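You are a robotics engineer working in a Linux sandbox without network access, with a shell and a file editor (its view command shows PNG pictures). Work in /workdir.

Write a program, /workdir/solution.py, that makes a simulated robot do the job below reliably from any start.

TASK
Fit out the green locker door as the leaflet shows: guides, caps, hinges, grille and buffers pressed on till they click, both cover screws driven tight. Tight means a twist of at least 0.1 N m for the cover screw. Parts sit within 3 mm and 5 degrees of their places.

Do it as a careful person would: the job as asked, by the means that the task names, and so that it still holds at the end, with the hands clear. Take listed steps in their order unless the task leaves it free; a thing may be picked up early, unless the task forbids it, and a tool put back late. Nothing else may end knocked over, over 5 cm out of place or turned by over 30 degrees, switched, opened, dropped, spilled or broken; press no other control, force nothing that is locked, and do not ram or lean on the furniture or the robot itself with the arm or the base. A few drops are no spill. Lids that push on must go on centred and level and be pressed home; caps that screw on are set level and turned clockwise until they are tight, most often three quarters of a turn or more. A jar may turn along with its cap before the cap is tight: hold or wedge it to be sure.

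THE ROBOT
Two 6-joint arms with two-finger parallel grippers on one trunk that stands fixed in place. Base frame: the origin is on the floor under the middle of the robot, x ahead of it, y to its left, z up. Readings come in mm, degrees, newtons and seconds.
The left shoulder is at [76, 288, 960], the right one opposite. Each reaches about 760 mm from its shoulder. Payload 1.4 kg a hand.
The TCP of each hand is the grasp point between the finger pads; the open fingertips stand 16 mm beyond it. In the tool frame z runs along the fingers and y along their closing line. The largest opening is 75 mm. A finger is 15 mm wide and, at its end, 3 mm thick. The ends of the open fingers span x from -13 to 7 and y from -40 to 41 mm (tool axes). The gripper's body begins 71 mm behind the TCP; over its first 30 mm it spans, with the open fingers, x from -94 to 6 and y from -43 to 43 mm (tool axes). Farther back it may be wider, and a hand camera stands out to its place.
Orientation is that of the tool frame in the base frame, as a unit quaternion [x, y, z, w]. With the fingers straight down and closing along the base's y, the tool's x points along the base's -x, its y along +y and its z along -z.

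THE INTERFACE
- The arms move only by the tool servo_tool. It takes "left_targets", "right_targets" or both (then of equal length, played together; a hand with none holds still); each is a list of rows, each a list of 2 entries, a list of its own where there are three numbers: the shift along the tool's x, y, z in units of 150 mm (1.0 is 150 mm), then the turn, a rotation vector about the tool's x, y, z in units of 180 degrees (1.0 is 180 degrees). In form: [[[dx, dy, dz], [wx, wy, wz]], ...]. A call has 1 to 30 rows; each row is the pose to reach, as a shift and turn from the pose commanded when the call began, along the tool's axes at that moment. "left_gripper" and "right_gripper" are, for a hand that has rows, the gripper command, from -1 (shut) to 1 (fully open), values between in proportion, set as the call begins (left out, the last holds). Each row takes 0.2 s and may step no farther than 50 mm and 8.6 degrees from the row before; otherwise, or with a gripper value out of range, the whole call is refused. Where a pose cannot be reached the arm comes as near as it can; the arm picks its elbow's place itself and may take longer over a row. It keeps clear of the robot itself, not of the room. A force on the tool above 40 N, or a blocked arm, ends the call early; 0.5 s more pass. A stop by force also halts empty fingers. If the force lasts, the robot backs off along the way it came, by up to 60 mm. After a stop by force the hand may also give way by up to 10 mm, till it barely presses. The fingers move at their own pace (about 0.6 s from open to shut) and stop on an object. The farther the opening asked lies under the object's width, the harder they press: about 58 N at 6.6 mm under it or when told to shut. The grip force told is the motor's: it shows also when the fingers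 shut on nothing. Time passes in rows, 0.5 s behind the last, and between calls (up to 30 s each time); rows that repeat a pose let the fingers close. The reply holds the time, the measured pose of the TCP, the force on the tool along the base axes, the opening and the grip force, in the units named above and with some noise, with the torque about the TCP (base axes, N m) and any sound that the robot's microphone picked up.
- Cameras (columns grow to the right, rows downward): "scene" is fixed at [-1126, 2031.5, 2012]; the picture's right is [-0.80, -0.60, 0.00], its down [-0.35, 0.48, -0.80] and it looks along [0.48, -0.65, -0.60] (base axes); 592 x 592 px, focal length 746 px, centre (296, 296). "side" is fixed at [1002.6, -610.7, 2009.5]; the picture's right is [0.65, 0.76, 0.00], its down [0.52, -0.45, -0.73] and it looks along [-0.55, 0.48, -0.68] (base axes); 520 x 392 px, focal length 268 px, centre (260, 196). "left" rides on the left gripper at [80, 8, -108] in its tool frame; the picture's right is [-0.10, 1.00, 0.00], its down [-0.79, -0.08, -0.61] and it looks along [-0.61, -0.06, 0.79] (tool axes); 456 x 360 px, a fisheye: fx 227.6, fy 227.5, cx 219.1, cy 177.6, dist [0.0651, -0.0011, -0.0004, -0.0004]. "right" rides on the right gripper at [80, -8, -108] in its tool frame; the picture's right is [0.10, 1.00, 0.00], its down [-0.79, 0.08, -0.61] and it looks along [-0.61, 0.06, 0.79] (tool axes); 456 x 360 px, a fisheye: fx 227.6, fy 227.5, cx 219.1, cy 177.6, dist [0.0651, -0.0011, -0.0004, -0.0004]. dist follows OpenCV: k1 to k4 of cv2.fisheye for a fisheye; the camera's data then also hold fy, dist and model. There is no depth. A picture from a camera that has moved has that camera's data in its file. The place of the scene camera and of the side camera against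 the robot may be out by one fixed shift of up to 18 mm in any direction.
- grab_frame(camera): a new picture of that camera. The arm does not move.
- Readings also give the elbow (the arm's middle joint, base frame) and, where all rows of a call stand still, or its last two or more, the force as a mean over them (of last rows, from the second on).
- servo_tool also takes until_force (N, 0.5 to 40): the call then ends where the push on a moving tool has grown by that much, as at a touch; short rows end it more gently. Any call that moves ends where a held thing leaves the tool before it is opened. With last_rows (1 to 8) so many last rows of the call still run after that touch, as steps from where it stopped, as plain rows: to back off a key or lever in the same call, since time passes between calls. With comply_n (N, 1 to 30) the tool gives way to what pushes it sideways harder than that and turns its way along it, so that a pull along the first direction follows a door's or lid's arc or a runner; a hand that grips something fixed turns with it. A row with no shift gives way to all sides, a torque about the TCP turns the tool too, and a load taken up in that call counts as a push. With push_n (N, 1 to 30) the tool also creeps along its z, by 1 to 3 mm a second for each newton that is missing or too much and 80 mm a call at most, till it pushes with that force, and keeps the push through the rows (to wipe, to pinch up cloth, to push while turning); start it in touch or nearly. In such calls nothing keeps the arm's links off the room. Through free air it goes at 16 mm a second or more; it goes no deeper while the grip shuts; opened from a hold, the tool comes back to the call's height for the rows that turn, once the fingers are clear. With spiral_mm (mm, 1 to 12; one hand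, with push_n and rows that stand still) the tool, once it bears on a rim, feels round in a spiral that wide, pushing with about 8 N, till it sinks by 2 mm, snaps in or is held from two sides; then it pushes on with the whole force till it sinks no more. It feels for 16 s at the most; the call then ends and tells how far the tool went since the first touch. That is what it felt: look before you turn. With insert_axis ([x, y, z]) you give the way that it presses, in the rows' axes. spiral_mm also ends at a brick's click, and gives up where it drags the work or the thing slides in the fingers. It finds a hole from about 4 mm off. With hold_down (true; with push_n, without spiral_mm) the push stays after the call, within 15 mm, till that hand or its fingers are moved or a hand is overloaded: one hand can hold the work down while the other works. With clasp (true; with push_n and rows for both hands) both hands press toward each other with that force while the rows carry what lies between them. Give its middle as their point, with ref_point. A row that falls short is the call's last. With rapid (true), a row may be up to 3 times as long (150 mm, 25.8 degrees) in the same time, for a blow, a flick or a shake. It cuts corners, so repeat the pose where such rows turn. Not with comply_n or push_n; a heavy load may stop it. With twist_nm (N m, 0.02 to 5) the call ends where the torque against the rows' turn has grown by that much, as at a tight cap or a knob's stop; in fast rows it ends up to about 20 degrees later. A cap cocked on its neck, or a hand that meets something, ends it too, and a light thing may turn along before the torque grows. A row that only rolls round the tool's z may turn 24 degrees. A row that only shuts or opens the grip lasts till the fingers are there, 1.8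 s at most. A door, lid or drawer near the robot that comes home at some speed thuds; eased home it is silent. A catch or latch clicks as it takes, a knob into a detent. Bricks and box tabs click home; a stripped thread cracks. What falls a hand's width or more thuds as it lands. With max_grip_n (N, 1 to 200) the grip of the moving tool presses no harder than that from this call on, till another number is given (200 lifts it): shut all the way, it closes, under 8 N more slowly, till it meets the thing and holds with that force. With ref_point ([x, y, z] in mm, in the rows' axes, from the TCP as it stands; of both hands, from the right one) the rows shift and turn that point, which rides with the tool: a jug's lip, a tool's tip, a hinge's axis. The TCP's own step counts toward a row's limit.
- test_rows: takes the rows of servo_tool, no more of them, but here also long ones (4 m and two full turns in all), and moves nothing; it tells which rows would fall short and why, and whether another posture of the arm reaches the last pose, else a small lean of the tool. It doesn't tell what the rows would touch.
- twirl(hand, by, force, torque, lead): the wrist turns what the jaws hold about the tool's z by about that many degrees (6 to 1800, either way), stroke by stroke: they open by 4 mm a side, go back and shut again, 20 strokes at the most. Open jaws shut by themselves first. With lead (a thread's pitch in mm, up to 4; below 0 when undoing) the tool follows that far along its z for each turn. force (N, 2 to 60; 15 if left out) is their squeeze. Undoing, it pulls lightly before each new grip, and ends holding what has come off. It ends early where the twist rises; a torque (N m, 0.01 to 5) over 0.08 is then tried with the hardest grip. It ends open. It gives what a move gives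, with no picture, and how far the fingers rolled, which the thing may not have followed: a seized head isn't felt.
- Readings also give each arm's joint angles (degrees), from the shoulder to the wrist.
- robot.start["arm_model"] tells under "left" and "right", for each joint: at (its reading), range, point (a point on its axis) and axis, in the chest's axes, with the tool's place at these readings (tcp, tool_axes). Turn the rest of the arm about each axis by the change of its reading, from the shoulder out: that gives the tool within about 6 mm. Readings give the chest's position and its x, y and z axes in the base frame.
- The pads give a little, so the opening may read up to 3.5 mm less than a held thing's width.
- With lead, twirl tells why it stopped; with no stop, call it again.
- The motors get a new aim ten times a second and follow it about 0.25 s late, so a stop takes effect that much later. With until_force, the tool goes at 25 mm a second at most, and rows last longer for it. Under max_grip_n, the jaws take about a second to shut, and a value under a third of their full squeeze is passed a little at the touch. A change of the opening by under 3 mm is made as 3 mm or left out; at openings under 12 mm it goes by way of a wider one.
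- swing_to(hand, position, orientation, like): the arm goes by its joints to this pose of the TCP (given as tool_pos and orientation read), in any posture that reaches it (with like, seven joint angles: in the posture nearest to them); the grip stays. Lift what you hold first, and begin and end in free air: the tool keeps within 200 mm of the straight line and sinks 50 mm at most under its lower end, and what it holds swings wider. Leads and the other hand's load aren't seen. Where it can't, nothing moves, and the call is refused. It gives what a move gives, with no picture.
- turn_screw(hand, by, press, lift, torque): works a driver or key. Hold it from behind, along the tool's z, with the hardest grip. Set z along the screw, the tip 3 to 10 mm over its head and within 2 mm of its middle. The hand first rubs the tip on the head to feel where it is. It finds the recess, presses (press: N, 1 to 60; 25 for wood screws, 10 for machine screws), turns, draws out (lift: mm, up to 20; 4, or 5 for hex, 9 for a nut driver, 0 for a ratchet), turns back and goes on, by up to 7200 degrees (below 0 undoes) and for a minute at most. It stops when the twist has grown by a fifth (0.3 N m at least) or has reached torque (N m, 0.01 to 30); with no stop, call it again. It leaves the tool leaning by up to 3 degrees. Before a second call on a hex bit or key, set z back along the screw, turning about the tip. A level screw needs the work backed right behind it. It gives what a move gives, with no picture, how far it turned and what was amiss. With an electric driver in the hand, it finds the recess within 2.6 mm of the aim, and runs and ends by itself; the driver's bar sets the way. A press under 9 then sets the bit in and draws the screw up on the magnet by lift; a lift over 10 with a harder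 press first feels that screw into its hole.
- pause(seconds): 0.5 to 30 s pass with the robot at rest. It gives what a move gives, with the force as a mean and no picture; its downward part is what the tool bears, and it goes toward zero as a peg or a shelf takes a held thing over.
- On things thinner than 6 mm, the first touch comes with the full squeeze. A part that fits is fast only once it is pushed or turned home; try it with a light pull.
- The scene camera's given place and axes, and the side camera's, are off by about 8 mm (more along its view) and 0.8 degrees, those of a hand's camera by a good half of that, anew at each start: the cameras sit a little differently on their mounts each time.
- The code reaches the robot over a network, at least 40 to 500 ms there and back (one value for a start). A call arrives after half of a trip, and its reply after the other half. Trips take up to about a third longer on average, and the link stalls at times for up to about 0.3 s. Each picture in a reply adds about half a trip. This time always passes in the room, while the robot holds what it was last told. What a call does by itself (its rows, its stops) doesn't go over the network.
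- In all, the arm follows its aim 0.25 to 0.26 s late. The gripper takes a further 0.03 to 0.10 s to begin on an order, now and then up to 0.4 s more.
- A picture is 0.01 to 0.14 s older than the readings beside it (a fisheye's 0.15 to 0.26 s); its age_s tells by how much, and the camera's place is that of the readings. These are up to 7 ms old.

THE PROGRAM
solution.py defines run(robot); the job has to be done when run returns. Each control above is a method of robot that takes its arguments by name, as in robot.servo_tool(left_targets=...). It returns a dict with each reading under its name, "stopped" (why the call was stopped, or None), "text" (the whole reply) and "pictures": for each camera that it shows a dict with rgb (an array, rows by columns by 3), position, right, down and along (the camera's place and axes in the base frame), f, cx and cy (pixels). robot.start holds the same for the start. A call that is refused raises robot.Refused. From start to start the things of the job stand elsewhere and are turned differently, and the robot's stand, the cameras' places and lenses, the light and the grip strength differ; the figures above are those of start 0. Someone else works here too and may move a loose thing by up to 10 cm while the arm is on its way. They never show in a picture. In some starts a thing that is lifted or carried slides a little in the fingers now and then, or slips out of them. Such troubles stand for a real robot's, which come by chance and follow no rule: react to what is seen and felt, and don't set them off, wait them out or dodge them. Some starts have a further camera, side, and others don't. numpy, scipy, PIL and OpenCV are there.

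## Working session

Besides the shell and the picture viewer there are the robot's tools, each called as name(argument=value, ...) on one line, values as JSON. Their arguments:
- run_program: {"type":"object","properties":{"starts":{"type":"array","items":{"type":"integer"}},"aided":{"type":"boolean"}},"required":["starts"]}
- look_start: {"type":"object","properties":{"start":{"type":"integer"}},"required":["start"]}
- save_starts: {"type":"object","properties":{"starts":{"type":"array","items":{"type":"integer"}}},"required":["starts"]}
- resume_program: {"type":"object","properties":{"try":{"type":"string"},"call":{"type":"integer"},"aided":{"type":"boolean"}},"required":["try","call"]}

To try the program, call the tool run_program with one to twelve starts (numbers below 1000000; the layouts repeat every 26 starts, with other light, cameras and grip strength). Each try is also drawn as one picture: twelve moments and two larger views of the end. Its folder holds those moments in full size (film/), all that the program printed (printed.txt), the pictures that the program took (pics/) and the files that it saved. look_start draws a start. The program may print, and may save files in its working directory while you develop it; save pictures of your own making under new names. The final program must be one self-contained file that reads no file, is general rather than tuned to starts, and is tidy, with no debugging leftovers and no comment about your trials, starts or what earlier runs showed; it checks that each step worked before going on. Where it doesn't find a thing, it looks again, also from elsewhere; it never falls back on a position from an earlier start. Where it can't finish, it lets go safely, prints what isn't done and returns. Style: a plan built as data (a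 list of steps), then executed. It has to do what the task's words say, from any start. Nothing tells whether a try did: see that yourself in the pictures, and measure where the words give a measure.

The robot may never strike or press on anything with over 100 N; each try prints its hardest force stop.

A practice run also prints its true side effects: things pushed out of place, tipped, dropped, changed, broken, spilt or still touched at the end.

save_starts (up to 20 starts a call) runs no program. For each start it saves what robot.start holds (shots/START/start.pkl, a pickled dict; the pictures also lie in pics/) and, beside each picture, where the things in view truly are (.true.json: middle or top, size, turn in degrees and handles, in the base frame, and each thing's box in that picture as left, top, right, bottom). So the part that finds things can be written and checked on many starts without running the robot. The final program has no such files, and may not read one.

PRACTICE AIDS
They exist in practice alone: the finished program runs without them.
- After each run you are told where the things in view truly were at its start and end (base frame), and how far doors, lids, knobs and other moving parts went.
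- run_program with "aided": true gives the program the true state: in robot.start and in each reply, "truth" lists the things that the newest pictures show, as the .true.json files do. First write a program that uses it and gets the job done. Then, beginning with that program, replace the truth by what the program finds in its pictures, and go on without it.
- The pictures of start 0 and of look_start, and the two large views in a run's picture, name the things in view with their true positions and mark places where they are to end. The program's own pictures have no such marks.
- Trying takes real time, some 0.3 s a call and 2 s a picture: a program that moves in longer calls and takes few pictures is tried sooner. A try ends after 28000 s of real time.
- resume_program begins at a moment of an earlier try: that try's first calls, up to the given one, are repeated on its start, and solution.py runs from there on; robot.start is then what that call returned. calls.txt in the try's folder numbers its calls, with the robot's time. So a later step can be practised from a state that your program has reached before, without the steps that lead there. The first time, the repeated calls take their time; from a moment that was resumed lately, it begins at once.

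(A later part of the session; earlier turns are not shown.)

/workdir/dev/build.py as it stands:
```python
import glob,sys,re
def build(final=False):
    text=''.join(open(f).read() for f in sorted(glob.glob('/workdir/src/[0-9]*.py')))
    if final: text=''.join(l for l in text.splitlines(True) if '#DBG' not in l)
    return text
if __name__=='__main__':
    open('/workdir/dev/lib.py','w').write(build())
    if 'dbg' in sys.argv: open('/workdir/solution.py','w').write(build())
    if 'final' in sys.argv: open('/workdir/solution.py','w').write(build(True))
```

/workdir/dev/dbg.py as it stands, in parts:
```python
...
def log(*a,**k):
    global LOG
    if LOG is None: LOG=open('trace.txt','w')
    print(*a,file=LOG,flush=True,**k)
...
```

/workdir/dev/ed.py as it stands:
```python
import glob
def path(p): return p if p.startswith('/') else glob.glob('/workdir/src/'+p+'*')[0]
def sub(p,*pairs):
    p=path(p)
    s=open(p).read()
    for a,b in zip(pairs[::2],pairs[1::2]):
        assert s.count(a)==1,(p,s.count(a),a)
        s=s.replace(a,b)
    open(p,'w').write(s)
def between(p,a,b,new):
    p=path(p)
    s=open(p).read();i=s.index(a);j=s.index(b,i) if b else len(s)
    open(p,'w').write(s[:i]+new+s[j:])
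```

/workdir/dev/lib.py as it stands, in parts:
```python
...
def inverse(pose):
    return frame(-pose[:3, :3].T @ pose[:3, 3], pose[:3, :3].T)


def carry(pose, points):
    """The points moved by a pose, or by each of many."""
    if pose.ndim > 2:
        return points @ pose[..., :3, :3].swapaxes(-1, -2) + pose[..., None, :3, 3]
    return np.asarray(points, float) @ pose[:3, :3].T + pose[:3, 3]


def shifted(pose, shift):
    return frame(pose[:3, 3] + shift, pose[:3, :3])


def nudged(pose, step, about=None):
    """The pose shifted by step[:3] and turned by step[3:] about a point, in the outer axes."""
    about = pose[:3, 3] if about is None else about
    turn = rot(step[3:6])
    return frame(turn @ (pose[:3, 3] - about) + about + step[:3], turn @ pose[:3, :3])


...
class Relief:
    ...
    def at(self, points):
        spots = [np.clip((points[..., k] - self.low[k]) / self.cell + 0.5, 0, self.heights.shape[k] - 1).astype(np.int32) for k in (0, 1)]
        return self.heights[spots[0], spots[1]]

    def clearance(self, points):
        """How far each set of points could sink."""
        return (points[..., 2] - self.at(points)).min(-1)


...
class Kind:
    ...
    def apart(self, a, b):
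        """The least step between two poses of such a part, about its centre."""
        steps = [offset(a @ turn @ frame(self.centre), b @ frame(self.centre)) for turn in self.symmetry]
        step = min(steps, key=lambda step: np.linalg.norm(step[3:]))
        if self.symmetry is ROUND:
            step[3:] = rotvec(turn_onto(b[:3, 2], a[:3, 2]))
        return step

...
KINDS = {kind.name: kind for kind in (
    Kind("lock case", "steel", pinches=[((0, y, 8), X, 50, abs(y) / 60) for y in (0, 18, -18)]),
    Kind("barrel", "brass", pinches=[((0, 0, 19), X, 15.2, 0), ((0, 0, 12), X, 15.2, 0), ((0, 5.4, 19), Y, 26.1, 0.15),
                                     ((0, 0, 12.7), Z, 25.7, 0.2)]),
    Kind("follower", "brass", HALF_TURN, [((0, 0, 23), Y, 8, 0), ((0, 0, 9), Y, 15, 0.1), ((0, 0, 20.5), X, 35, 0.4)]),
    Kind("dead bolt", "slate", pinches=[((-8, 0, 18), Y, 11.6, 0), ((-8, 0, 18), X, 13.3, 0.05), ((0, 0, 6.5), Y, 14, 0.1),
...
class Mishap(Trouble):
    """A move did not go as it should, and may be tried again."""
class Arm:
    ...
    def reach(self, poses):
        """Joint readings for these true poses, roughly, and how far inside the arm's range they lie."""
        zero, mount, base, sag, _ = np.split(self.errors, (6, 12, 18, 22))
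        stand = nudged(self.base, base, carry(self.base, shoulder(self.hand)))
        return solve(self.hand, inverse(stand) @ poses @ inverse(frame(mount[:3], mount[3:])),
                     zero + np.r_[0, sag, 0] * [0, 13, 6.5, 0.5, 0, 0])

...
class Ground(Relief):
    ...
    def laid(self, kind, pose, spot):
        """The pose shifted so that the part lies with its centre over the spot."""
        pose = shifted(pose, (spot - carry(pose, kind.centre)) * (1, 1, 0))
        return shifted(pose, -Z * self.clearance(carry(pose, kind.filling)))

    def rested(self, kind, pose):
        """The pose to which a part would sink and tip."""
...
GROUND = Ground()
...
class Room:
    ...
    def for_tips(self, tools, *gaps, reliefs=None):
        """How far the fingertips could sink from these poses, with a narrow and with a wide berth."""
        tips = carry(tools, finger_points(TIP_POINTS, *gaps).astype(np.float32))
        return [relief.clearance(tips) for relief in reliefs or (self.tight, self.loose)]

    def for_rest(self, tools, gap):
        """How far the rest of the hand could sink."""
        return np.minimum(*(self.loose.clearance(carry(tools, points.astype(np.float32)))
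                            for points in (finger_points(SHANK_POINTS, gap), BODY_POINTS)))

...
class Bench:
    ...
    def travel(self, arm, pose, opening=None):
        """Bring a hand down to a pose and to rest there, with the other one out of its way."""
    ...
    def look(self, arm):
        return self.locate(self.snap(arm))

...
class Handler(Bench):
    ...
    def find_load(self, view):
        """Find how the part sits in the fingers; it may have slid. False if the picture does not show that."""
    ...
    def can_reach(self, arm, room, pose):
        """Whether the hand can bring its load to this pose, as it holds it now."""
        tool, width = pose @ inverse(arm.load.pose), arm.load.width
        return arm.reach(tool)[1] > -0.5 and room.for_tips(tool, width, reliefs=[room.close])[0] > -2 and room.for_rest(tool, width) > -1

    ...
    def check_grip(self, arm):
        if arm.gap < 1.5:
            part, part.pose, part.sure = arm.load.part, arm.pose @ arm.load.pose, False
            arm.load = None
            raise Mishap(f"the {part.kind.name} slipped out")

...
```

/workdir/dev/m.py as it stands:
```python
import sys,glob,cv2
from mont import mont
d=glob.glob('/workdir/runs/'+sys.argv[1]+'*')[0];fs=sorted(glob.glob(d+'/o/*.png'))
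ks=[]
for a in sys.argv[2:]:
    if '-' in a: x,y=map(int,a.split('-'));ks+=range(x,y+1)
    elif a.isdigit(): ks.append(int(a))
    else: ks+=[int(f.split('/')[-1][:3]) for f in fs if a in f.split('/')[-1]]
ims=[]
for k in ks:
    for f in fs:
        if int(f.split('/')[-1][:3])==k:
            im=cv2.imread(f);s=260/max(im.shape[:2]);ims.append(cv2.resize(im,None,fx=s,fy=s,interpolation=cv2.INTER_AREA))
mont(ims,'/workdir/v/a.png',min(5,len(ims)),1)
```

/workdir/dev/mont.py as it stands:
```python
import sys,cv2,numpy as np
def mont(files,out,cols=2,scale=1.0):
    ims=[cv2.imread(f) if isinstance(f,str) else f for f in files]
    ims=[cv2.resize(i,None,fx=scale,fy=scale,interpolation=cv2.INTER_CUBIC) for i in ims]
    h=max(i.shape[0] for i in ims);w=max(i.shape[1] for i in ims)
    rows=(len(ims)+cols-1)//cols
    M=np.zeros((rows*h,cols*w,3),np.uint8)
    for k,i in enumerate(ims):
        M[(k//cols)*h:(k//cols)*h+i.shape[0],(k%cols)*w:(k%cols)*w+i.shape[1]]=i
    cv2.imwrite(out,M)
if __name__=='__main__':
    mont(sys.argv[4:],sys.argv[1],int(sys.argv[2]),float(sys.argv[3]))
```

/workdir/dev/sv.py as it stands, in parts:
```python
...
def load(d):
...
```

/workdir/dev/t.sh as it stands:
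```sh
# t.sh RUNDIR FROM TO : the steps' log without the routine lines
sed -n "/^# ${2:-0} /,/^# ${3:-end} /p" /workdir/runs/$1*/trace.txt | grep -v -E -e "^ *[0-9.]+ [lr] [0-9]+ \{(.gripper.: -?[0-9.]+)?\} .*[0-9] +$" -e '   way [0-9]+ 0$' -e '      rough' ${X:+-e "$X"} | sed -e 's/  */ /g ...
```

View /workdir/v/a.png

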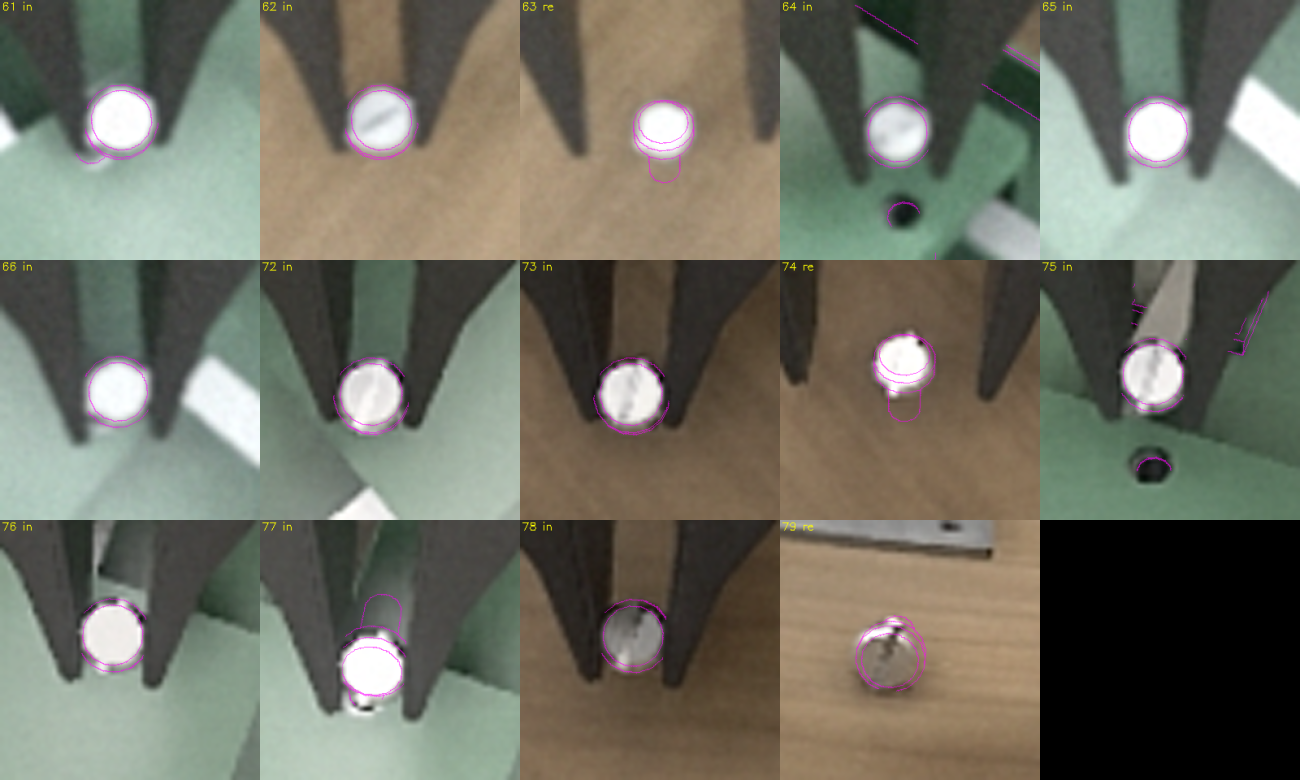

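```bash
cd /workdir/dev; cat > /tmp/e3.py <<'EOF'
from ed import sub, between
between('64','''        for step in (4, 0.9, 0.2):''','''        return self.laid(kind, pose, centre)''','''        for step, rounds in ((0.9, 6), (0.2, 1)):
            turns = Rotation.from_rotvec(leans * step, degrees=True).as_matrix()
            for _ in range(rounds):
                sinks = self.clearance((carry(pose, kind.filling) - centre) @ turns.swapaxes(1, 2) + centre)
                lean = leans[np.argmax(sinks - 1e-4 * np.abs(leans).sum(1))]
                pose = nudged(pose, np.r_[0, 0, 0, lean * step], centre)
                if np.abs(lean).max() < 4:
                    break
''')
sub('74','(1 if kind.faint else 3)','(2 if kind.faint else 3)')
between('74','''    def can_reach(''','''    def check_grip''','''    def reachable(self, arm, room, pose):
        """This pose if the hand can bring its load there as it holds it now, or else for a screw one that leans a little, or None."""
        closing, width = (pose @ inverse(arm.load.pose))[:3, 1], arm.load.width
        for lean in (0, 3, -3, 6, -6, 9, -9) if arm.load.part.kind.faint else (0,):
            aim = nudged(pose, np.r_[0, 0, 0, lean * closing])
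            tool = aim @ inverse(arm.load.pose)
            log("  reachable %d %.1f %.1f %.1f" % (lean, arm.reach(tool)[1], room.for_tips(tool, width, reliefs=[room.close])[0], room.for_rest(tool, width)))  #DBG
            if arm.reach(tool)[1] > -0.5 and room.for_tips(tool, width, reliefs=[room.close])[0] > -2 and room.for_rest(tool, width) > -1:
                return aim
        return None

    def hover(self, arm, room, pose, height):
        """Hold the load this high over a pose and look at both. Gives the view and the pose to aim at.

        The route is dropped if the load sits badly for it."""
        self.travel(arm, shifted(pose, height * Z) @ inverse(arm.load.pose))
        self.check_grip(arm)
        view = self.look(arm)
        aim = self.reachable(arm, room, pose) if self.find_load(view) or arm.load.part.kind.faint else None
        if aim is None and arm.load.hold is not None:
            arm.load.hold, self.attempt = None, pose @ inverse(arm.load.pose)
            raise Mishap(f"the {arm.load.part.kind.name} sits badly in the fingers")
        return view, pose if aim is None else aim

''')
sub('76','''            view = self.hover(arm, room, aim, rim + (7 if tries else 10))
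''','''            view, aim = self.hover(arm, room, aim if step.on else seat, rim + (7 if tries else 10))
''')
EOF
PYTHONPATH=. python /tmp/e3.py; python build.py; grep -n 'def nudged' -A8 lib.py; cat > g10.py <<'EOF'
from lib import *
import time
for name in ('cover screw','buffer','push cap','hinge','follower','barrel','dead bolt','rod guide','stiffener'):
    k=KINDS[name]
    for rest,st in k.rests:
        P=nudged(shifted(rest,(-130,300,2)),np.array([0,0,0,3,2,0]));t=time.time()
        R=GROUND.rested(k,P);print(name,'%.0f'%st,k.apart(R,shifted(rest,(-130,300,0)))[2:],'%.2f'%(time.time()-t))
EOF
python g10.py
```

```text
77:def nudged(pose, step, about=None):
78-    """The pose shifted by step[:3] and turned by step[3:] about a point, in the outer axes."""
79-    about = pose[:3, 3] if about is None else about
80-    turn = rot(step[3:6])
81-    return frame(turn @ (pose[:3, 3] - about) + about + step[:3], turn @ pose[:3, :3])
82-
83-
84-def offset(pose, origin):
85-    """The step that nudges origin into pose."""
cover screw 35 [-0.3  0.  -0.   0. ] 0.00
cover screw 35 [-0.2  0.1  0.   0. ] 0.00
cover screw 10 [-0.2  0.1  0.   0. ] 0.01
cover screw 0 [-1.   0.2 24.4 -0.2] 0.01
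buffer 45 [-0.3  0.   0.   0. ] 0.01
buffer 29 [-0.2  0.1  0.   0. ] 0.01
buffer 24 [-0.2  0.1  0.   0. ] 0.01
push cap 42 [-0.2  0.1  0.   0. ] 0.01
push cap 37 [-0.4  0.   0.   0. ] 0.01
push cap 9 [-0.2  7.8 -1.9 -2.9] 0.02
hinge 48 [-0.1  0.1 -0.5  0. ] 0.05
hinge 46 [-0.   0.1  0.4 -0. ] 0.06
hinge 23 [-0.2  0.1  0.   0. ] 0.05
hinge 10 [-0.2 -0.1 -0.  -0. ] 0.05
hinge 10 [-0.2  0.1  0.   0. ] 0.06
hinge 4 [-1.   0.1 24.4 -0.2] 0.19
follower 32 [-0.2  0.1  0.   0. ] 0.03
follower 14 [-0.2  0.1  0.   0. ] 0.02
follower 6 [-0.2  0.  -0.  -0. ] 0.04
follower 6 [-0.3  0.1  0.   0. ] 0.03
follower 4 [-0.2  0.1  0.   0. ] 0.03
follower -1 [-2.1 25.3  3.8  1.6] 0.08
follower -3 [ -1.4 -19.4   3.8  -0.3] 0.09
follower -3 [-1.9 25.4  4.5  0.3] 0.09
barrel 30 [-0.2 -0.1 -0.  -0. ] 0.05
barrel 30 [-0.2 -0.1 -0.  -0. ] 0.04
barrel 27 [-0.2  0.1  0.   0. ] 0.04
barrel 15 [-0.2 -0.1 -0.  -0. ] 0.04
barrel 7 [-0.2  0.1  0.   0. ] 0.04
barrel 4 [-0.2 -2.6  1.8 -0.1] 0.06
dead bolt 40 [-0.2  0.1  0.   0. ] 0.03
dead bolt 25 [-0.3  0.1  0.   0. ] 0.03
dead bolt 15 [-0.2  0.1  0.   0. ] 0.03
dead bolt 5 [-0.2  0.1 -0.1  0. ] 0.03
dead bolt 3 [-0.2  4.6  0.   0.1] 0.03
dead bolt 3 [-0.2 -4.6 -0.  -0. ] 0.07
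dead bolt 1 [-2.   0.1 24.4 -0.2] 0.15
rod guide 53 [-0.2 -0.1 -0.  -0. ] 0.04
rod guide 31 [-0.2  0.1  0.   0. ] 0.04
rod guide 30 [-0.2  0.1  0.   0. ] 0.03
rod guide 29 [-0.2  0.1  0.   0. ] 0.03
rod guide -1 [-1.8  0.1 24.4 -0.2] 0.14
stiffener 78 [ 3.8 -1.5 -1.8  0. ] 0.04
stiffener 48 [ 3.6 -1.5 -2.3  0. ] 0.05
stiffener 14 [ 3.3 -1.5 -3.9  0. ] 0.04
stiffener -1 [-16.2  25.4  -0.    0.2] 0.08
```

```bash
cd /workdir; X='look|eased|height|^    [a-z ]* \[|way|rough|host|size|push_n|\{[0-9]' W=130 sh dev/t.sh 046_start116 11 13 | grep -E 'fetch|MISHAP|any|inspect|True [0-9/.-]* \[.*\] [0-9].*\[' | head -40; echo; X='look|eased|height|^    [a-z ]* \[|way|rough|host|size' W=150 sh dev/t.sh 046_start108 15 16 | head -50
```

```text
 fetch 2.3 [-217. -2.6 -7.6] r p0 pad4 pitch49 sl0
 MISHAP the cover screw does not lie as it did
 fetch 3.3 [-217. -2.8 -7.7] r p0 pad4 pitch49 sl0
 inspect True False 9/0.61/1.05 [0.1 -0.2 0. 0.1 0.1 0. ] 10/0.62/1.07 [-0.2 -0.3 3.8 -0.1 0.9 0. ] p56
 fetch inf [-212.3 -237.4 -7.3] 
 any place 1.8
 fetch 2.0 [-103.8 -288.6 4.6] r p0 pad4 pitch54 sl0
 MISHAP the cover screw does not lie as it did
 fetch 2.8 [-105.6 -287.7 4.9] r p0 pad4 pitch42 sl0
 MISHAP the cover screw does not lie as it did
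 fetch 3.2 [-105.6 -287.3 4.8] r p0 pad4 pitch54 sl0
 MISHAP the cover screw sits badly in the fingers
 any place 0.8
 fetch 0.5 [-146.1 -344.6 10.8] r p0 pad2 pitch-29 sl0
 inhand True 5/0.32/0.58 [-1. 0.5 -0.5 0.1 0.4 -0.1] 7/1.23/0.87 [8.1 0.2 3.8 0.1 -34.1 -0. ] p65
 MISHAP the cover screw sits badly in the fingers
 any place 0.8
 fetch 0.5 [-143.7 -343.7 10.7] r p0 pad2 pitch-30 sl0
 MISHAP the cover screw does not lie as it did
 fetch 0.4 [-142.8 -343. 12.1] r p0 pad2 pitch-2 sl0
 inspect True False 7/0.64/0.52 [-0.4 0.3 -0.1 -0.2 -0.2 0. ] 7/0.58/0.56 [-0.7 0.6 0.5 -4.4 -2.3 0. ] p70


# 15 fit grille call 914 real 2181 cpu 191
 fetch inf [138.7 -346.7 8.2] 
 recheck True 235/0.75/1.62 [-0.5 0.2 0.1 -0. -0. 0.2] 128/0.73/1.03 p69
2126.6 r 4 {1.5} [138.7 -339.4 18.6] F [2.4 -1.6 7.1] g51.3 
 deliver None None
 any place 1.6
 inhand False 41/0.39/0.22 [0.3 -0.6 -1.1 -1.5 -1. 2.4] 30/0.15/0.26 [1.8 0.5 -1.8 -6.5 -3.9 0.9] p70
 fetch 1.6 [-143.9 -345.1 7.7] r p0 pad2 pitch0 sl0
 recheck True 219/0.74/1.32 [0.1 -3.4 -0.1 -0. 0. 1.8] 115/0.72/0.98 p71
 deliver 3 [76. 0. 6.5]
 inhand False 321/1.08/1.81 [0.3 1.5 0.1 0.7 -0.8 -0.2] 338/1.06/1.96 [-0.4 2.8 1.9 0.9 -0.1 -0.2] p72
 inhand False 305/0.97/1.81 [0.1 0.4 0.2 0.5 -0.6 0.2] 331/0.94/2.01 [-0.7 1.5 2. 0.5 0.4 0.2] p73
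 inspect False False 284/1.13/1.77 [0.4 -0.6 0.3 0.7 -1.5 0.6] 332/1.10/2.24 [-0.3 1. 3.6 -0.1 -3. 0.3] p74
 inspect False False 684/1.00/2.16 [-0.1 0.2 2.3 0. -1.3 0.5] 689/1.00/2.18 [-0.1 0.2 2.3 0. -1.4 0.5] p75
 inspect False False 978/1.05/2.14 [-0. 0.2 2.2 -0. -1.4 0.4] 985/1.05/2.16 [-0. 0.2 2.2 -0. -1.5 0.4] p76
 fingertips 0.5 13 1 0 [0 30 0] strut 20 spare 21
 fingertips 0.2 13 1 26 [0 30 0] strut 20 spare 21
 press [0.6 -0. -2. 0. 1.2 -0.3]
2269.2 r 17 {} [72. -0.8 37.9] F [0.2 0.3 0.5] g25.8 heard: snap
 inspect True True 258/0.89/2.16 [0.2 -0.1 0.2 -0.1 -1.2 0. ] 288/0.85/2.51 [-1.6 -0.2 1.8 -0.1 -1.1 -0. ] p77
# 16 fit hinge call 993 real 2287 cpu 206
```

```bash
cd /workdir; X='look|^    [a-z ]* \[|way|rough|size' W=170 sh dev/t.sh 046_start108 8 11 | head -60
```

```text
# 8 fit latch rod call 501 real 1357 cpu 151
 fetch 3.4 [3.4 393.8 14.4] l p1 pad4 pitch54 sl0
 recheck True 111/1.44/1.51 [-3.5 0.5 -0.5 0. -0. 0. ] 98/1.42/1.48 p45
 eased [-0.4 -0.1 -0.3 0.1 0.2 0. ] 
 deliver 0 [-40. 0. 16.8]
 inhand False 14/0.59/0.74 [-0.2 -0.1 -0.5 -0.5 -0.2 0.4] 13/0.57/0.76 [-0.2 0.3 -0.4 0.2 -0.2 0.4] p46
 host [0. 0. 0. -0. -0. -0.4] p47
 eased [0.1 -0.8 0.3 -0.9 -0.6 0.1] 
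1157.2 l 10 {5.0} [-39.5 -44.6 37.4] F [-11.6 8.3 7.6] g8.8 
 height [1. -4.1 4.6 -2. -0.9 -0.5]
1160.0 l 8 {9.0} [-38.6 -48. 28.8] F [-9.3 6. 10.2] g8.8 
 height [2.7 -8. -5.1 -3.7 -1.5 -1.3]
1161.8 l 4 {1.0} [-38.7 -48.7 29.7] F [-4.4 5.1 3.8] g8.8 
 height [3.9 -8. -3.5 -4.1 -1.6 -1.3]
 host [0.1 0.1 -0. -0. -0. 5. ] p48
 inspect False False -1/-0.23/0.06 [0.6 -0. -0.2 -0.2 -0.1 0.3] 22/0.58/0.82 [2.2 -9.4 1.4 -0.8 -0.9 -1.3] p49
 inspect True False 155/0.68/1.25 [1.7 0.4 0.6 0.2 0. -1.4] 170/0.80/1.46 [1.8 -7. 0.7 0.1 -2.2 -1.5] p50
# 9 square follower call 535 real 1408 cpu 156
 host [0.6 0.2 0. -0. -0. 0.5] p51 p52
# 10 fit lock cover call 539 real 1413 cpu 157
 fetch 0.0 [-95.1 -334.3 25.6] r p0 pad0 pitch9 sl0
 recheck True 636/1.51/1.94 [0.1 -0.2 0. 0. 0. -0.1] 521/1.43/0.77 p53
 eased [0.2 0.5 -0.4 0.3 0.3 0.1] 
 deliver 0 [-55. 0. 3.4]
 inhand True 160/0.16/0.98 [0.1 1.1 0.4 -0.4 -0.6 0.1] 229/0.18/1.60 [0. -0.5 1. -0. -0.5 0. ] p54
 eased [0.2 0.4 1.2 0.2 -0.7 -0.2] 
1238.7 r 10 {5.0} [-54.8 0.2 32.1] F [-0.1 -0.2 6.1] g55.4 
 height [0.3 0.4 3.6 0.2 -0.6 -0.3]
1240.7 r 4 {1.0} [-54.9 0.2 32.1] F [-4. -2.7 3. ] g55.4 
 height [0.9 -0.3 4. 0.1 -0.7 -0.3]
 inhand False 205/0.20/1.27 [-0.1 -0.2 0. -0.1 0.3 0. ] 225/0.20/1.49 [-0.1 -0.5 0.3 -0.2 0.3 0. ] p55
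 eased [0.1 0.2 1.1 -0.2 0.7 0.1] 
1256.0 r 10 {5.0} [-55.1 0. 28. ] F [2.9 1.3 7.5] g55.4 
 height [-0.7 0.3 -0.8 -0.1 0.8 0.1]
1257.9 r 4 {1.0} [-55. -0. 28.] F [-4.2 -1.9 2.1] g55.4 
 height [-0.9 0.2 -0.3 -0.1 0.9 0.1]
 inspect True False 173/0.14/1.34 [-0.4 -0.1 -0. -0.1 0.1 0.1] 171/0.15/1.30 [-0.4 -0. -0.2 -0.1 0.4 0.1] p56
# 11 fit cover screw call 576 real 1479 cpu 161
```

```bash
cd /workdir; for r in runs/04[126]_start*; do awk -v r=${r##*start} '/^# 7 /{p=1} /^# 9 /{p=0} p&&/height/{h=$0} p&&/inspect/{print r, h, $0}' $r/trace.txt; done 2>/dev/null | tr -s ' ' | sed 's/\[ /[/g' | cut -c1-190; cd dev; python m.py 046_start108 46-52 x
```

```text
101 height [1.8 -1.3 6.5 -1.8 -0.4 0.3] inspect True False 73/0.81/0.53 [0.3 0.2 0.1 -0.1 -0. 0.4] 82/0.80/0.62 [0.2 -0.4 4.9 -3.6 -0.7 0.7]
101 height [0.6 0.4 -1.1 -0.9 -0.1 -0.3] inspect True False 143/1.40/1.45 [0. 0.4 0.2 -0.5 0. -0.4] 154/1.37/1.65 [0.2 -2.2 2.9 -1.1 0.4 -0.3]
123 height [-0. -0.1 2.6 -1.4 -0.5 0. ] inspect True False 140/0.96/1.30 [0.2 0. 0. 0.2 -0. 0.5] 149/0.96/1.42 [-0. -2.3 2.5 0.6 -0.2 0.5]
123 height [0.3 0.5 1.4 0.1 0.2 -0.3] inspect False False 133/1.37/1.39 [-0.3 1.2 0.8 -0.7 0. -0.3] 160/1.37/1.75 [-0. -2. 3.2 -0.9 0.5 -0.3]
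123 height [0.3 0.5 1.4 0.1 0.2 -0.3] inspect False False 287/1.40/1.38 [-0.3 2. 0.7 -0.6 0. -0.3] 277/1.37/1.38 [-0.3 4. 1.4 0. -1.2 -0.4]
123 height [0.3 0.5 1.4 0.1 0.2 -0.3] inspect False False 417/1.33/1.42 [-0.3 2. 0.5 -0.5 0. -0.4] 412/1.32/1.42 [-0.4 3.1 0.8 -0.4 -0.6 -0.4]
123 height [0.1 -0. 3.2 1.2 -0.2 0. ] inspect True False 152/1.09/1.54 [0.3 -0.4 0.2 -0. -0. -0.2] 162/1.09/1.68 [-0.1 0.9 3.8 1.1 -0.1 -0.1]
125 height [1.3 -0.5 0.7 -0.4 -0.6 0. ] inspect True False 139/1.01/1.12 [0.3 0.7 0.1 0.4 0. 0.1] 145/0.99/1.26 [0.5 -1.6 2.3 0.6 0.2 0. ]
125 height [1. 1.6 7.4 1.5 -0.4 -0.1] inspect False False 118/0.95/1.04 [0.7 0.2 0. 0.3 -0. -0.3] 140/0.98/1.25 [0.3 1.5 7.2 6.1 -1. -0.2]
125 height [1. 1.6 7.4 1.5 -0.4 -0.1] inspect False False 254/0.96/1.11 [0.8 -1.3 1.5 0.6 -0.1 -0.5] 312/1.01/1.46 [0.4 -0.1 5.7 5.1 -0.9 -0.2]
125 height [1. 1.6 7.4 1.5 -0.4 -0.1] inspect False False 268/0.58/0.83 [0.9 -0.8 0.3 0.9 -0. -0.4] 485/1.06/1.36 [0.6 2.2 5. 4.3 -0.9 -0.2]
125 height [0.7 0.3 2.8 0. 0.1 -0. ] inspect True False 142/1.08/1.35 [0.7 0.2 0.1 0.4 -0. 0. ] 157/1.08/1.55 [0.3 1.6 4.7 4.5 -0.2 0.2]
81 height [-0.7 -0.6 0.7 -0.1 0.1 -0.4] inspect True False 123/0.93/1.11 [-0.4 -0.2 0.1 -0.1 -0. -0.2] 129/0.93/1.16 [-0.5 -3.2 2.4 0.3 -0.1 -0.2]
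81 height [1.6 -1.1 2.3 -0.6 0.6 -0.3] inspect False False 106/1.10/0.90 [-0.2 0.3 0.4 0.5 0. -0.1] 152/1.08/1.69 [0.5 -3.5 5. 4.4 0.5 -0.9]
81 height [1.6 -1.1 2.3 -0.6 0.6 -0.3] inspect False False 268/1.18/1.26 [0.6 0.6 1.5 0.7 0. -0.8] 321/1.21/1.66 [0.7 -1.7 5.5 4.6 -0.2 -0.9]
81 height [1.6 -1.1 2.3 -0.6 0.6 -0.3] inspect False False 498/1.12/1.49 [0.5 0.5 4.4 3.6 0.1 -0.7] 561/1.14/1.71 [0.6 -2.7 4.9 4.2 2.9 -0.6]
81 height [0.8 -0.1 1.1 0.5 -0.6 -0.1] inspect True False 145/1.11/1.20 [-0.1 -0.4 0.2 0.1 -0. -0. ] 154/1.08/1.31 [-0.2 1.1 3.1 0.7 -0.2 -0. ]
127 height [-0.1 -1.5 5. -0.8 0.4 0.1] inspect True False 122/0.91/1.26 [0.4 -0.4 0. -0.3 -0. 0.6] 134/0.93/1.47 [-0. -2.8 3.8 -3.7 0.2 0.2]
127 height [0.8 0.9 2.7 1.4 0.5 -0.3] inspect True False 131/1.09/1.49 [0.1 0.6 0.9 -0.3 0.1 -0.1] 143/1.05/1.52 [0.3 -1. 1.8 -0.4 -1.4 -0.1]
149 height [0.1 1.8 3.8 -1.7 -0.4 0.2] inspect True False 120/1.00/1.02 [-0.1 0.6 0.1 0.2 -0. 0.5] 126/0.99/1.06 [-0.4 -1.5 2.6 0.1 0.2 0.4]
149 height [1. 0.4 2.6 0.2 0.7 -0.1] inspect True False 135/1.33/1.62 [0.2 0.5 0.3 -0.3 0.1 -0.3] 143/1.30/1.75 [0.5 -2.7 2.6 -1. 0.7 -0.2]
151 height [-0.7 -1.4 0.2 -0.3 0.9 0.2] inspect True False 152/1.03/1.35 [-0.7 0.3 0.1 0.2 -0. 0.2] 158/1.04/1.44 [-0.4 -1.8 2.3 0.9 0.1 0.2]
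151 height [-0.1 0.8 3. 1.2 0.2 -0.1] inspect True False 162/1.13/1.39 [-0.2 -0.4 0.1 0.2 -0. -0.1] 172/1.12/1.53 [-0.4 0.3 3.8 1.9 -0. -0. ]
88 height [0.3 -0.3 -0.6 0.5 -0.1 0.1] inspect True False 128/1.04/1.19 [0.1 0.4 0.1 0.2 0. 0.2] 130/1.04/1.25 [0.3 -1.1 2.2 0.3 0. 0.2]
88 height [-0.6 -0.1 5.3 1.8 0.2 0. ] inspect True False 143/1.13/1.29 [-0.3 -1.2 0.5 0.3 -0. -0.1] 145/1.10/1.27 [-0.5 0. 3.2 1.5 -0.3 -0. ]
108 height [0.3 -0. 3.8 -0.9 -0.8 -0.1] inspect True False 116/0.84/1.29 [0.1 -0.1 0.1 0.2 0. -0.1] 130/0.85/1.50 [0.4 -3.4 3.7 -0.2 0.1 -0. ]
108 height [3.9 -8. -3.5 -4.1 -1.6 -1.3] inspect False False -1/-0.23/0.06 [0.6 -0. -0.2 -0.2 -0.1 0.3] 22/0.58/0.82 [2.2 -9.4 1.4 -0.8 -0.9 -1.3]
108 height [3.9 -8. -3.5 -4.1 -1.6 -1.3] inspect True False 155/0.68/1.25 [1.7 0.4 0.6 0.2 0. -1.4] 170/0.80/1.46 [1.8 -7. 0.7 0.1 -2.2 -1.5]
116 height [-0.7 -0.4 1.6 -0.5 -0.4 -0.2] inspect True False 173/1.27/1.65 [-0.6 0.4 -0. 0.3 0. -0.2] 199/1.30/1.84 [-0.2 1.5 3.2 1.5 -0.2 -0.3]
116 height [0.4 -0.2 -0. -0.1 0.2 -0. ] inspect True False 167/1.14/1.55 [0.3 -0. 0.3 0.3 0. 0.2] 174/1.10/1.63 [0.8 2.5 2.4 0.5 -0.9 0.2]
175 height [-0.1 -0.1 2.7 -1.1 -0.6 0.1] inspect True False 131/0.98/1.15 [-0. -0.2 -0. -0.1 -0. 0.3] 137/0.98/1.23 [-0.3 -3. 2.3 0.3 0. 0.3]
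175 height [0.6 1. 0.9 0.8 -0.1 -0.4] inspect True False 145/1.38/1.51 [-0.4 -0.1 0.1 0. 0. -0.2] 149/1.36/1.65 [-0.2 -2.6 1.7 -0.3 0.1 -0.2]
98 height [0.1 -0.1 4.6 -1.5 -0.2 0.2] inspect True False 110/0.90/1.02 [-0. 0.1 0.1 0. -0. 0.5] 118/0.90/1.14 [-0.2 -5. 3.3 0.5 -0.1 0.6]
98 height [-0.4 -0.1 0.7 -0.2 0.1 0.2] inspect True False 136/1.04/1.42 [-0.2 -0.5 0.6 0.4 0. 0.1] 149/1.03/1.64 [0.1 1.8 3.1 0.9 0.5 0. ]
```

View /workdir/v/a.png

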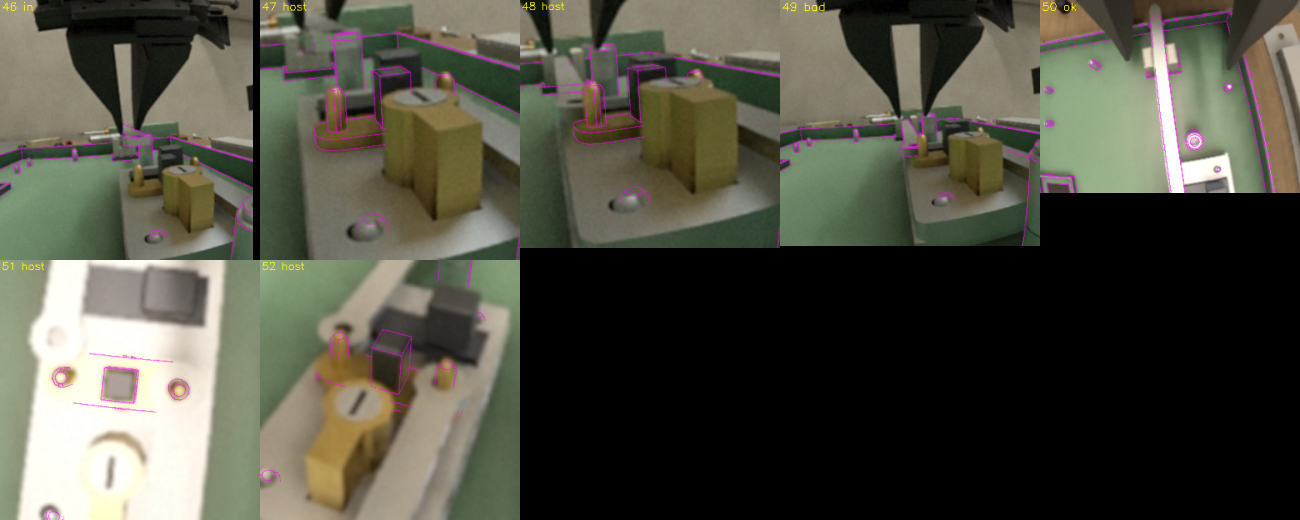

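```bash
cd /workdir; for r in runs/04[126]_start*; do awk -v r=${r##*start} '/^# [0-9]+ /{n=$4" "$5;k=$2;first=1} /fetch/{h=$0} /recheck True/{ if (first&&(k==7||k==8||k==18||k==15)) print k, r, h, $0; first=0}' $r/trace.txt; done 2>/dev/null | tr -s ' ' | sed 's/\[ /[/g; s/recheck True//; s/ fetch//' | sort -n | awk '{$NF="";print}' | cut -c1-125
```

```text
7 101 4.5 [2.9 344.4 13.9] l p1 pad3 pitch9 sl0 169/1.65/2.11 [-0.2 0.2 -0. -0. 0. 0. ] 
7 108 4.4 [2.8 344.3 14.8] l p1 pad3 pitch0 sl0 191/1.70/2.06 [0.4 0.4 0. -0. 0. -0. ] 
7 116 0.8 [3.6 393.8 14.2] l p2 pad0 pitch0 sl0 260/1.65/1.89 [-0.5 -0.1 0. 0. 0. 0.9] 
7 123 4.7 [3.7 394. 14.3] l p1 pad3 pitch9 sl0 206/1.64/2.16 [-1.1 0.3 -0. -0. 0. 0.1] 
7 125 3.7 [2.9 394.1 14.3] l p2 pad3 pitch5 sl0 226/1.76/2.09 [-0.1 0.2 0. -0. 0. 0.1] 
7 127 4.6 [2.5 394.1 14.4] l p1 pad3 pitch10 sl0 160/1.58/1.54 [1.6 0.3 0.2 -0. 0. 0.2] 
7 149 4.7 [3.2 393.9 14.3] l p1 pad3 pitch10 sl0 163/1.62/2.03 [-0.9 0.3 -0.1 0. 0. 0. ] 
7 151 3.7 [3.2 394. 14.4] l p2 pad3 pitch4 sl0 204/1.74/1.78 [0.3 0. 0. 0. 0. -0.1] 
7 175 4.7 [3.1 393.9 14.2] l p1 pad3 pitch10 sl0 188/1.64/2.03 [-0.3 0.3 0. -0. 0. 0. ] 
7 81 0.9 [3. 394.1 14.3] l p3 pad1 pitch10 sl0 209/1.75/1.96 [-2.4 0.3 -0. -0. 0. 0.1] 
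7 88 3.7 [3.7 393.9 14.3] l p2 pad3 pitch4 sl0 223/1.64/1.90 [-0.2 0. -0. -0. 0. 0.3] 
7 98 0.8 [3.4 344.2 14.6] l p3 pad1 pitch10 sl0 222/1.70/2.17 [-0.5 0.5 -0. 0. 0. 0. ] 
8 101 6.0 [3.3 394. 14.2] l p1 pad3 pitch9 sl0 163/1.60/2.01 [-1.1 0.3 -0.1 -0. 0. 0.1] 
8 108 3.4 [3.4 393.8 14.4] l p1 pad4 pitch54 sl0 111/1.44/1.51 [-3.5 0.5 -0.5 0. -0. 0. ] 
8 116 0.6 [4.1 343.9 14.2] l p3 pad1 pitch34 sl0 225/1.73/1.86 [0.1 0.8 0. 0. 0. -0.1] 
8 123 5.8 [6.4 344.2 13.9] l p1 pad3 pitch9 sl0 175/1.61/1.84 [-1.9 0.4 -0. -0. 0. 0. ] 
8 125 4.1 [5.9 344.3 14.2] l p2 pad3 pitch9 sl0 221/1.76/2.10 [-2. 0.2 -0. 0. 0. -0. ] 
8 127 6.0 [2.9 344.4 14.1] l p1 pad3 pitch9 sl0 194/1.68/2.01 [-0.7 0.4 -0. -0. 0. 0.1] 
8 149 5.8 [3.4 344.3 14. ] l p1 pad3 pitch10 sl0 162/1.65/1.94 [-0. 0.3 0. -0. 0. 0. ] 
8 151 4.0 [3.5 344.3 14.3] l p2 pad3 pitch5 sl0 206/1.74/1.77 [0.3 0.2 0. -0. 0. 0. ] 
8 175 5.5 [3.6 344.4 14.5] l p1 pad3 pitch10 sl0 181/1.65/1.88 [0. 0.1 0. 0. 0. -0.1] 
8 81 1.2 [3.1 344.6 14.1] l p3 pad1 pitch39 sl0 197/1.73/1.71 [-1. 1. -0.1 -0. 0. 
8 88 4.2 [3.9 344.2 14.5] l p1 pad3 pitch0 sl0 193/1.63/1.99 [-1.2 0.4 -0. 0. 0. 0.1] 
8 98 0.6 [3.3 393.9 14.4] l p3 pad1 pitch34 sl0 203/1.72/2.12 [0.6 0.8 0.1 -0. -0. 0.1] 
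15 101 2.9 [65.2 -334.8 8.3] r p0 pad3 pitch34 sl0 275/0.89/2.29 [-0.8 0.1 0. -0. 0. 0.1] 
15 108 inf [138.7 -346.7 8.2] 235/0.75/1.62 [-0.5 0.2 0.1 -0. -0. 0.2] 
15 116 3.7 [149.7 -352.5 6. ] r p0 pad1 pitch48 sl8 117/0.53/1.51 [-0.1 0.1 -0.1 -0. 0. -0. 
15 123 2.6 [-51.3 -226.4 7.5] r p0 pad2 pitch0 sl0 359/1.37/2.32 [-0.2 -0.4 0.1 0. 0. -0.2] 
15 125 3.0 [143.8 -360.7 7.5] r p0 pad1 pitch46 sl-8 156/1.43/1.29 [1.7 1.1 -0. -0. -0. -0.5] 
15 127 3.0 [65.3 -334.5 7.8] r p0 pad3 pitch35 sl0 243/0.71/2.07 [-0.2 -0.1 0.1 -0. 0. 0.1] 
15 149 2.6 [-82.7 -231.7 8.4] r p0 pad3 pitch-14 sl0 341/1.40/2.53 [0.2 0.3 0.1 0. -0. 
15 151 3.0 [144.6 -360.7 7. ] r p0 pad1 pitch46 sl-7 142/1.41/1.10 [1.9 0.9 -0.2 -0. -0. -0.3] 
15 175 2.6 [-51.9 -226.7 7.5] r p0 pad2 pitch0 sl0 337/1.28/2.26 [-0.3 0. 0.1 0. 0. -0.2] 
15 81 2.1 [-20. -250.7 7.7] r p0 pad3 pitch-19 sl0 323/1.32/2.27 [-0.1 -0.2 0.1 0. -0. 0. ] 
15 88 1.6 [52.2 -341.6 7.9] r p0 pad2 pitch19 sl0 270/0.90/2.19 [2.1 0.5 0.1 0. 0. 0.3] 
15 98 3.2 [65. -334.7 8. ] r p0 pad3 pitch50 sl0 180/0.46/1.80 [-0.7 0.5 -0. -0. 0. 0.1] 
18 101 1.3 [-162.2 -1.2 4. ] r p0 pad2 pitch-20 sl0 583/1.73/1.68 [-0.2 -0.4 -0. -0. 0. -0. ] 
18 108 0.4 [-161.9 -0.5 4.4] r p0 pad2 pitch-5 sl0 611/1.77/1.64 [-0.3 3.5 0. 0. 0. -0. ] 
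18 116 0.4 [-162.1 0.7 4.3] r p0 pad2 pitch24 sl0 481/1.75/1.49 [-0.4 1.7 -0. 0. 0. 0.1] 
18 125 0.3 [-151.5 -28.1 4.8] r p0 pad2 pitch5 sl0 570/1.66/1.50 [-0.1 -1.8 -0. -0. 0. -0. 
18 127 1.3 [-162. -0.6 4.3] r p0 pad2 pitch-19 sl0 581/1.71/1.79 [-0.2 -0.9 -0. -0. -0. -0.1] 
18 151 0.3 [-151.1 -29.6 4.3] r p0 pad2 pitch9 sl0 617/1.77/1.72 [-0.2 3.7 0.1 0. 0. 0. ] 
18 175 1.2 [-162.1 -0.9 4.2] r p0 pad2 pitch-15 sl0 590/1.73/1.77 [-0.1 -0.5 -0. -0. 0. -0.1] 
18 81 0.7 [-162. -0.8 4.3] r p0 pad2 pitch39 sl0 508/1.73/1.65 [-0.5 2.9 0.2 0. 0. 0. ] 
18 88 0.3 [-161.8 -0.8 4.9] r p0 pad2 pitch9 sl0 539/1.78/1.47 [-0.2 3.4 0. 0. 0. -0.1] 
18 98 0.6 [-162.1 0.7 4.2] l p0 pad2 pitch40 sl0 462/1.59/1.38 [-0.4 -3. 0.2 -0. 0. -0. ] 
```

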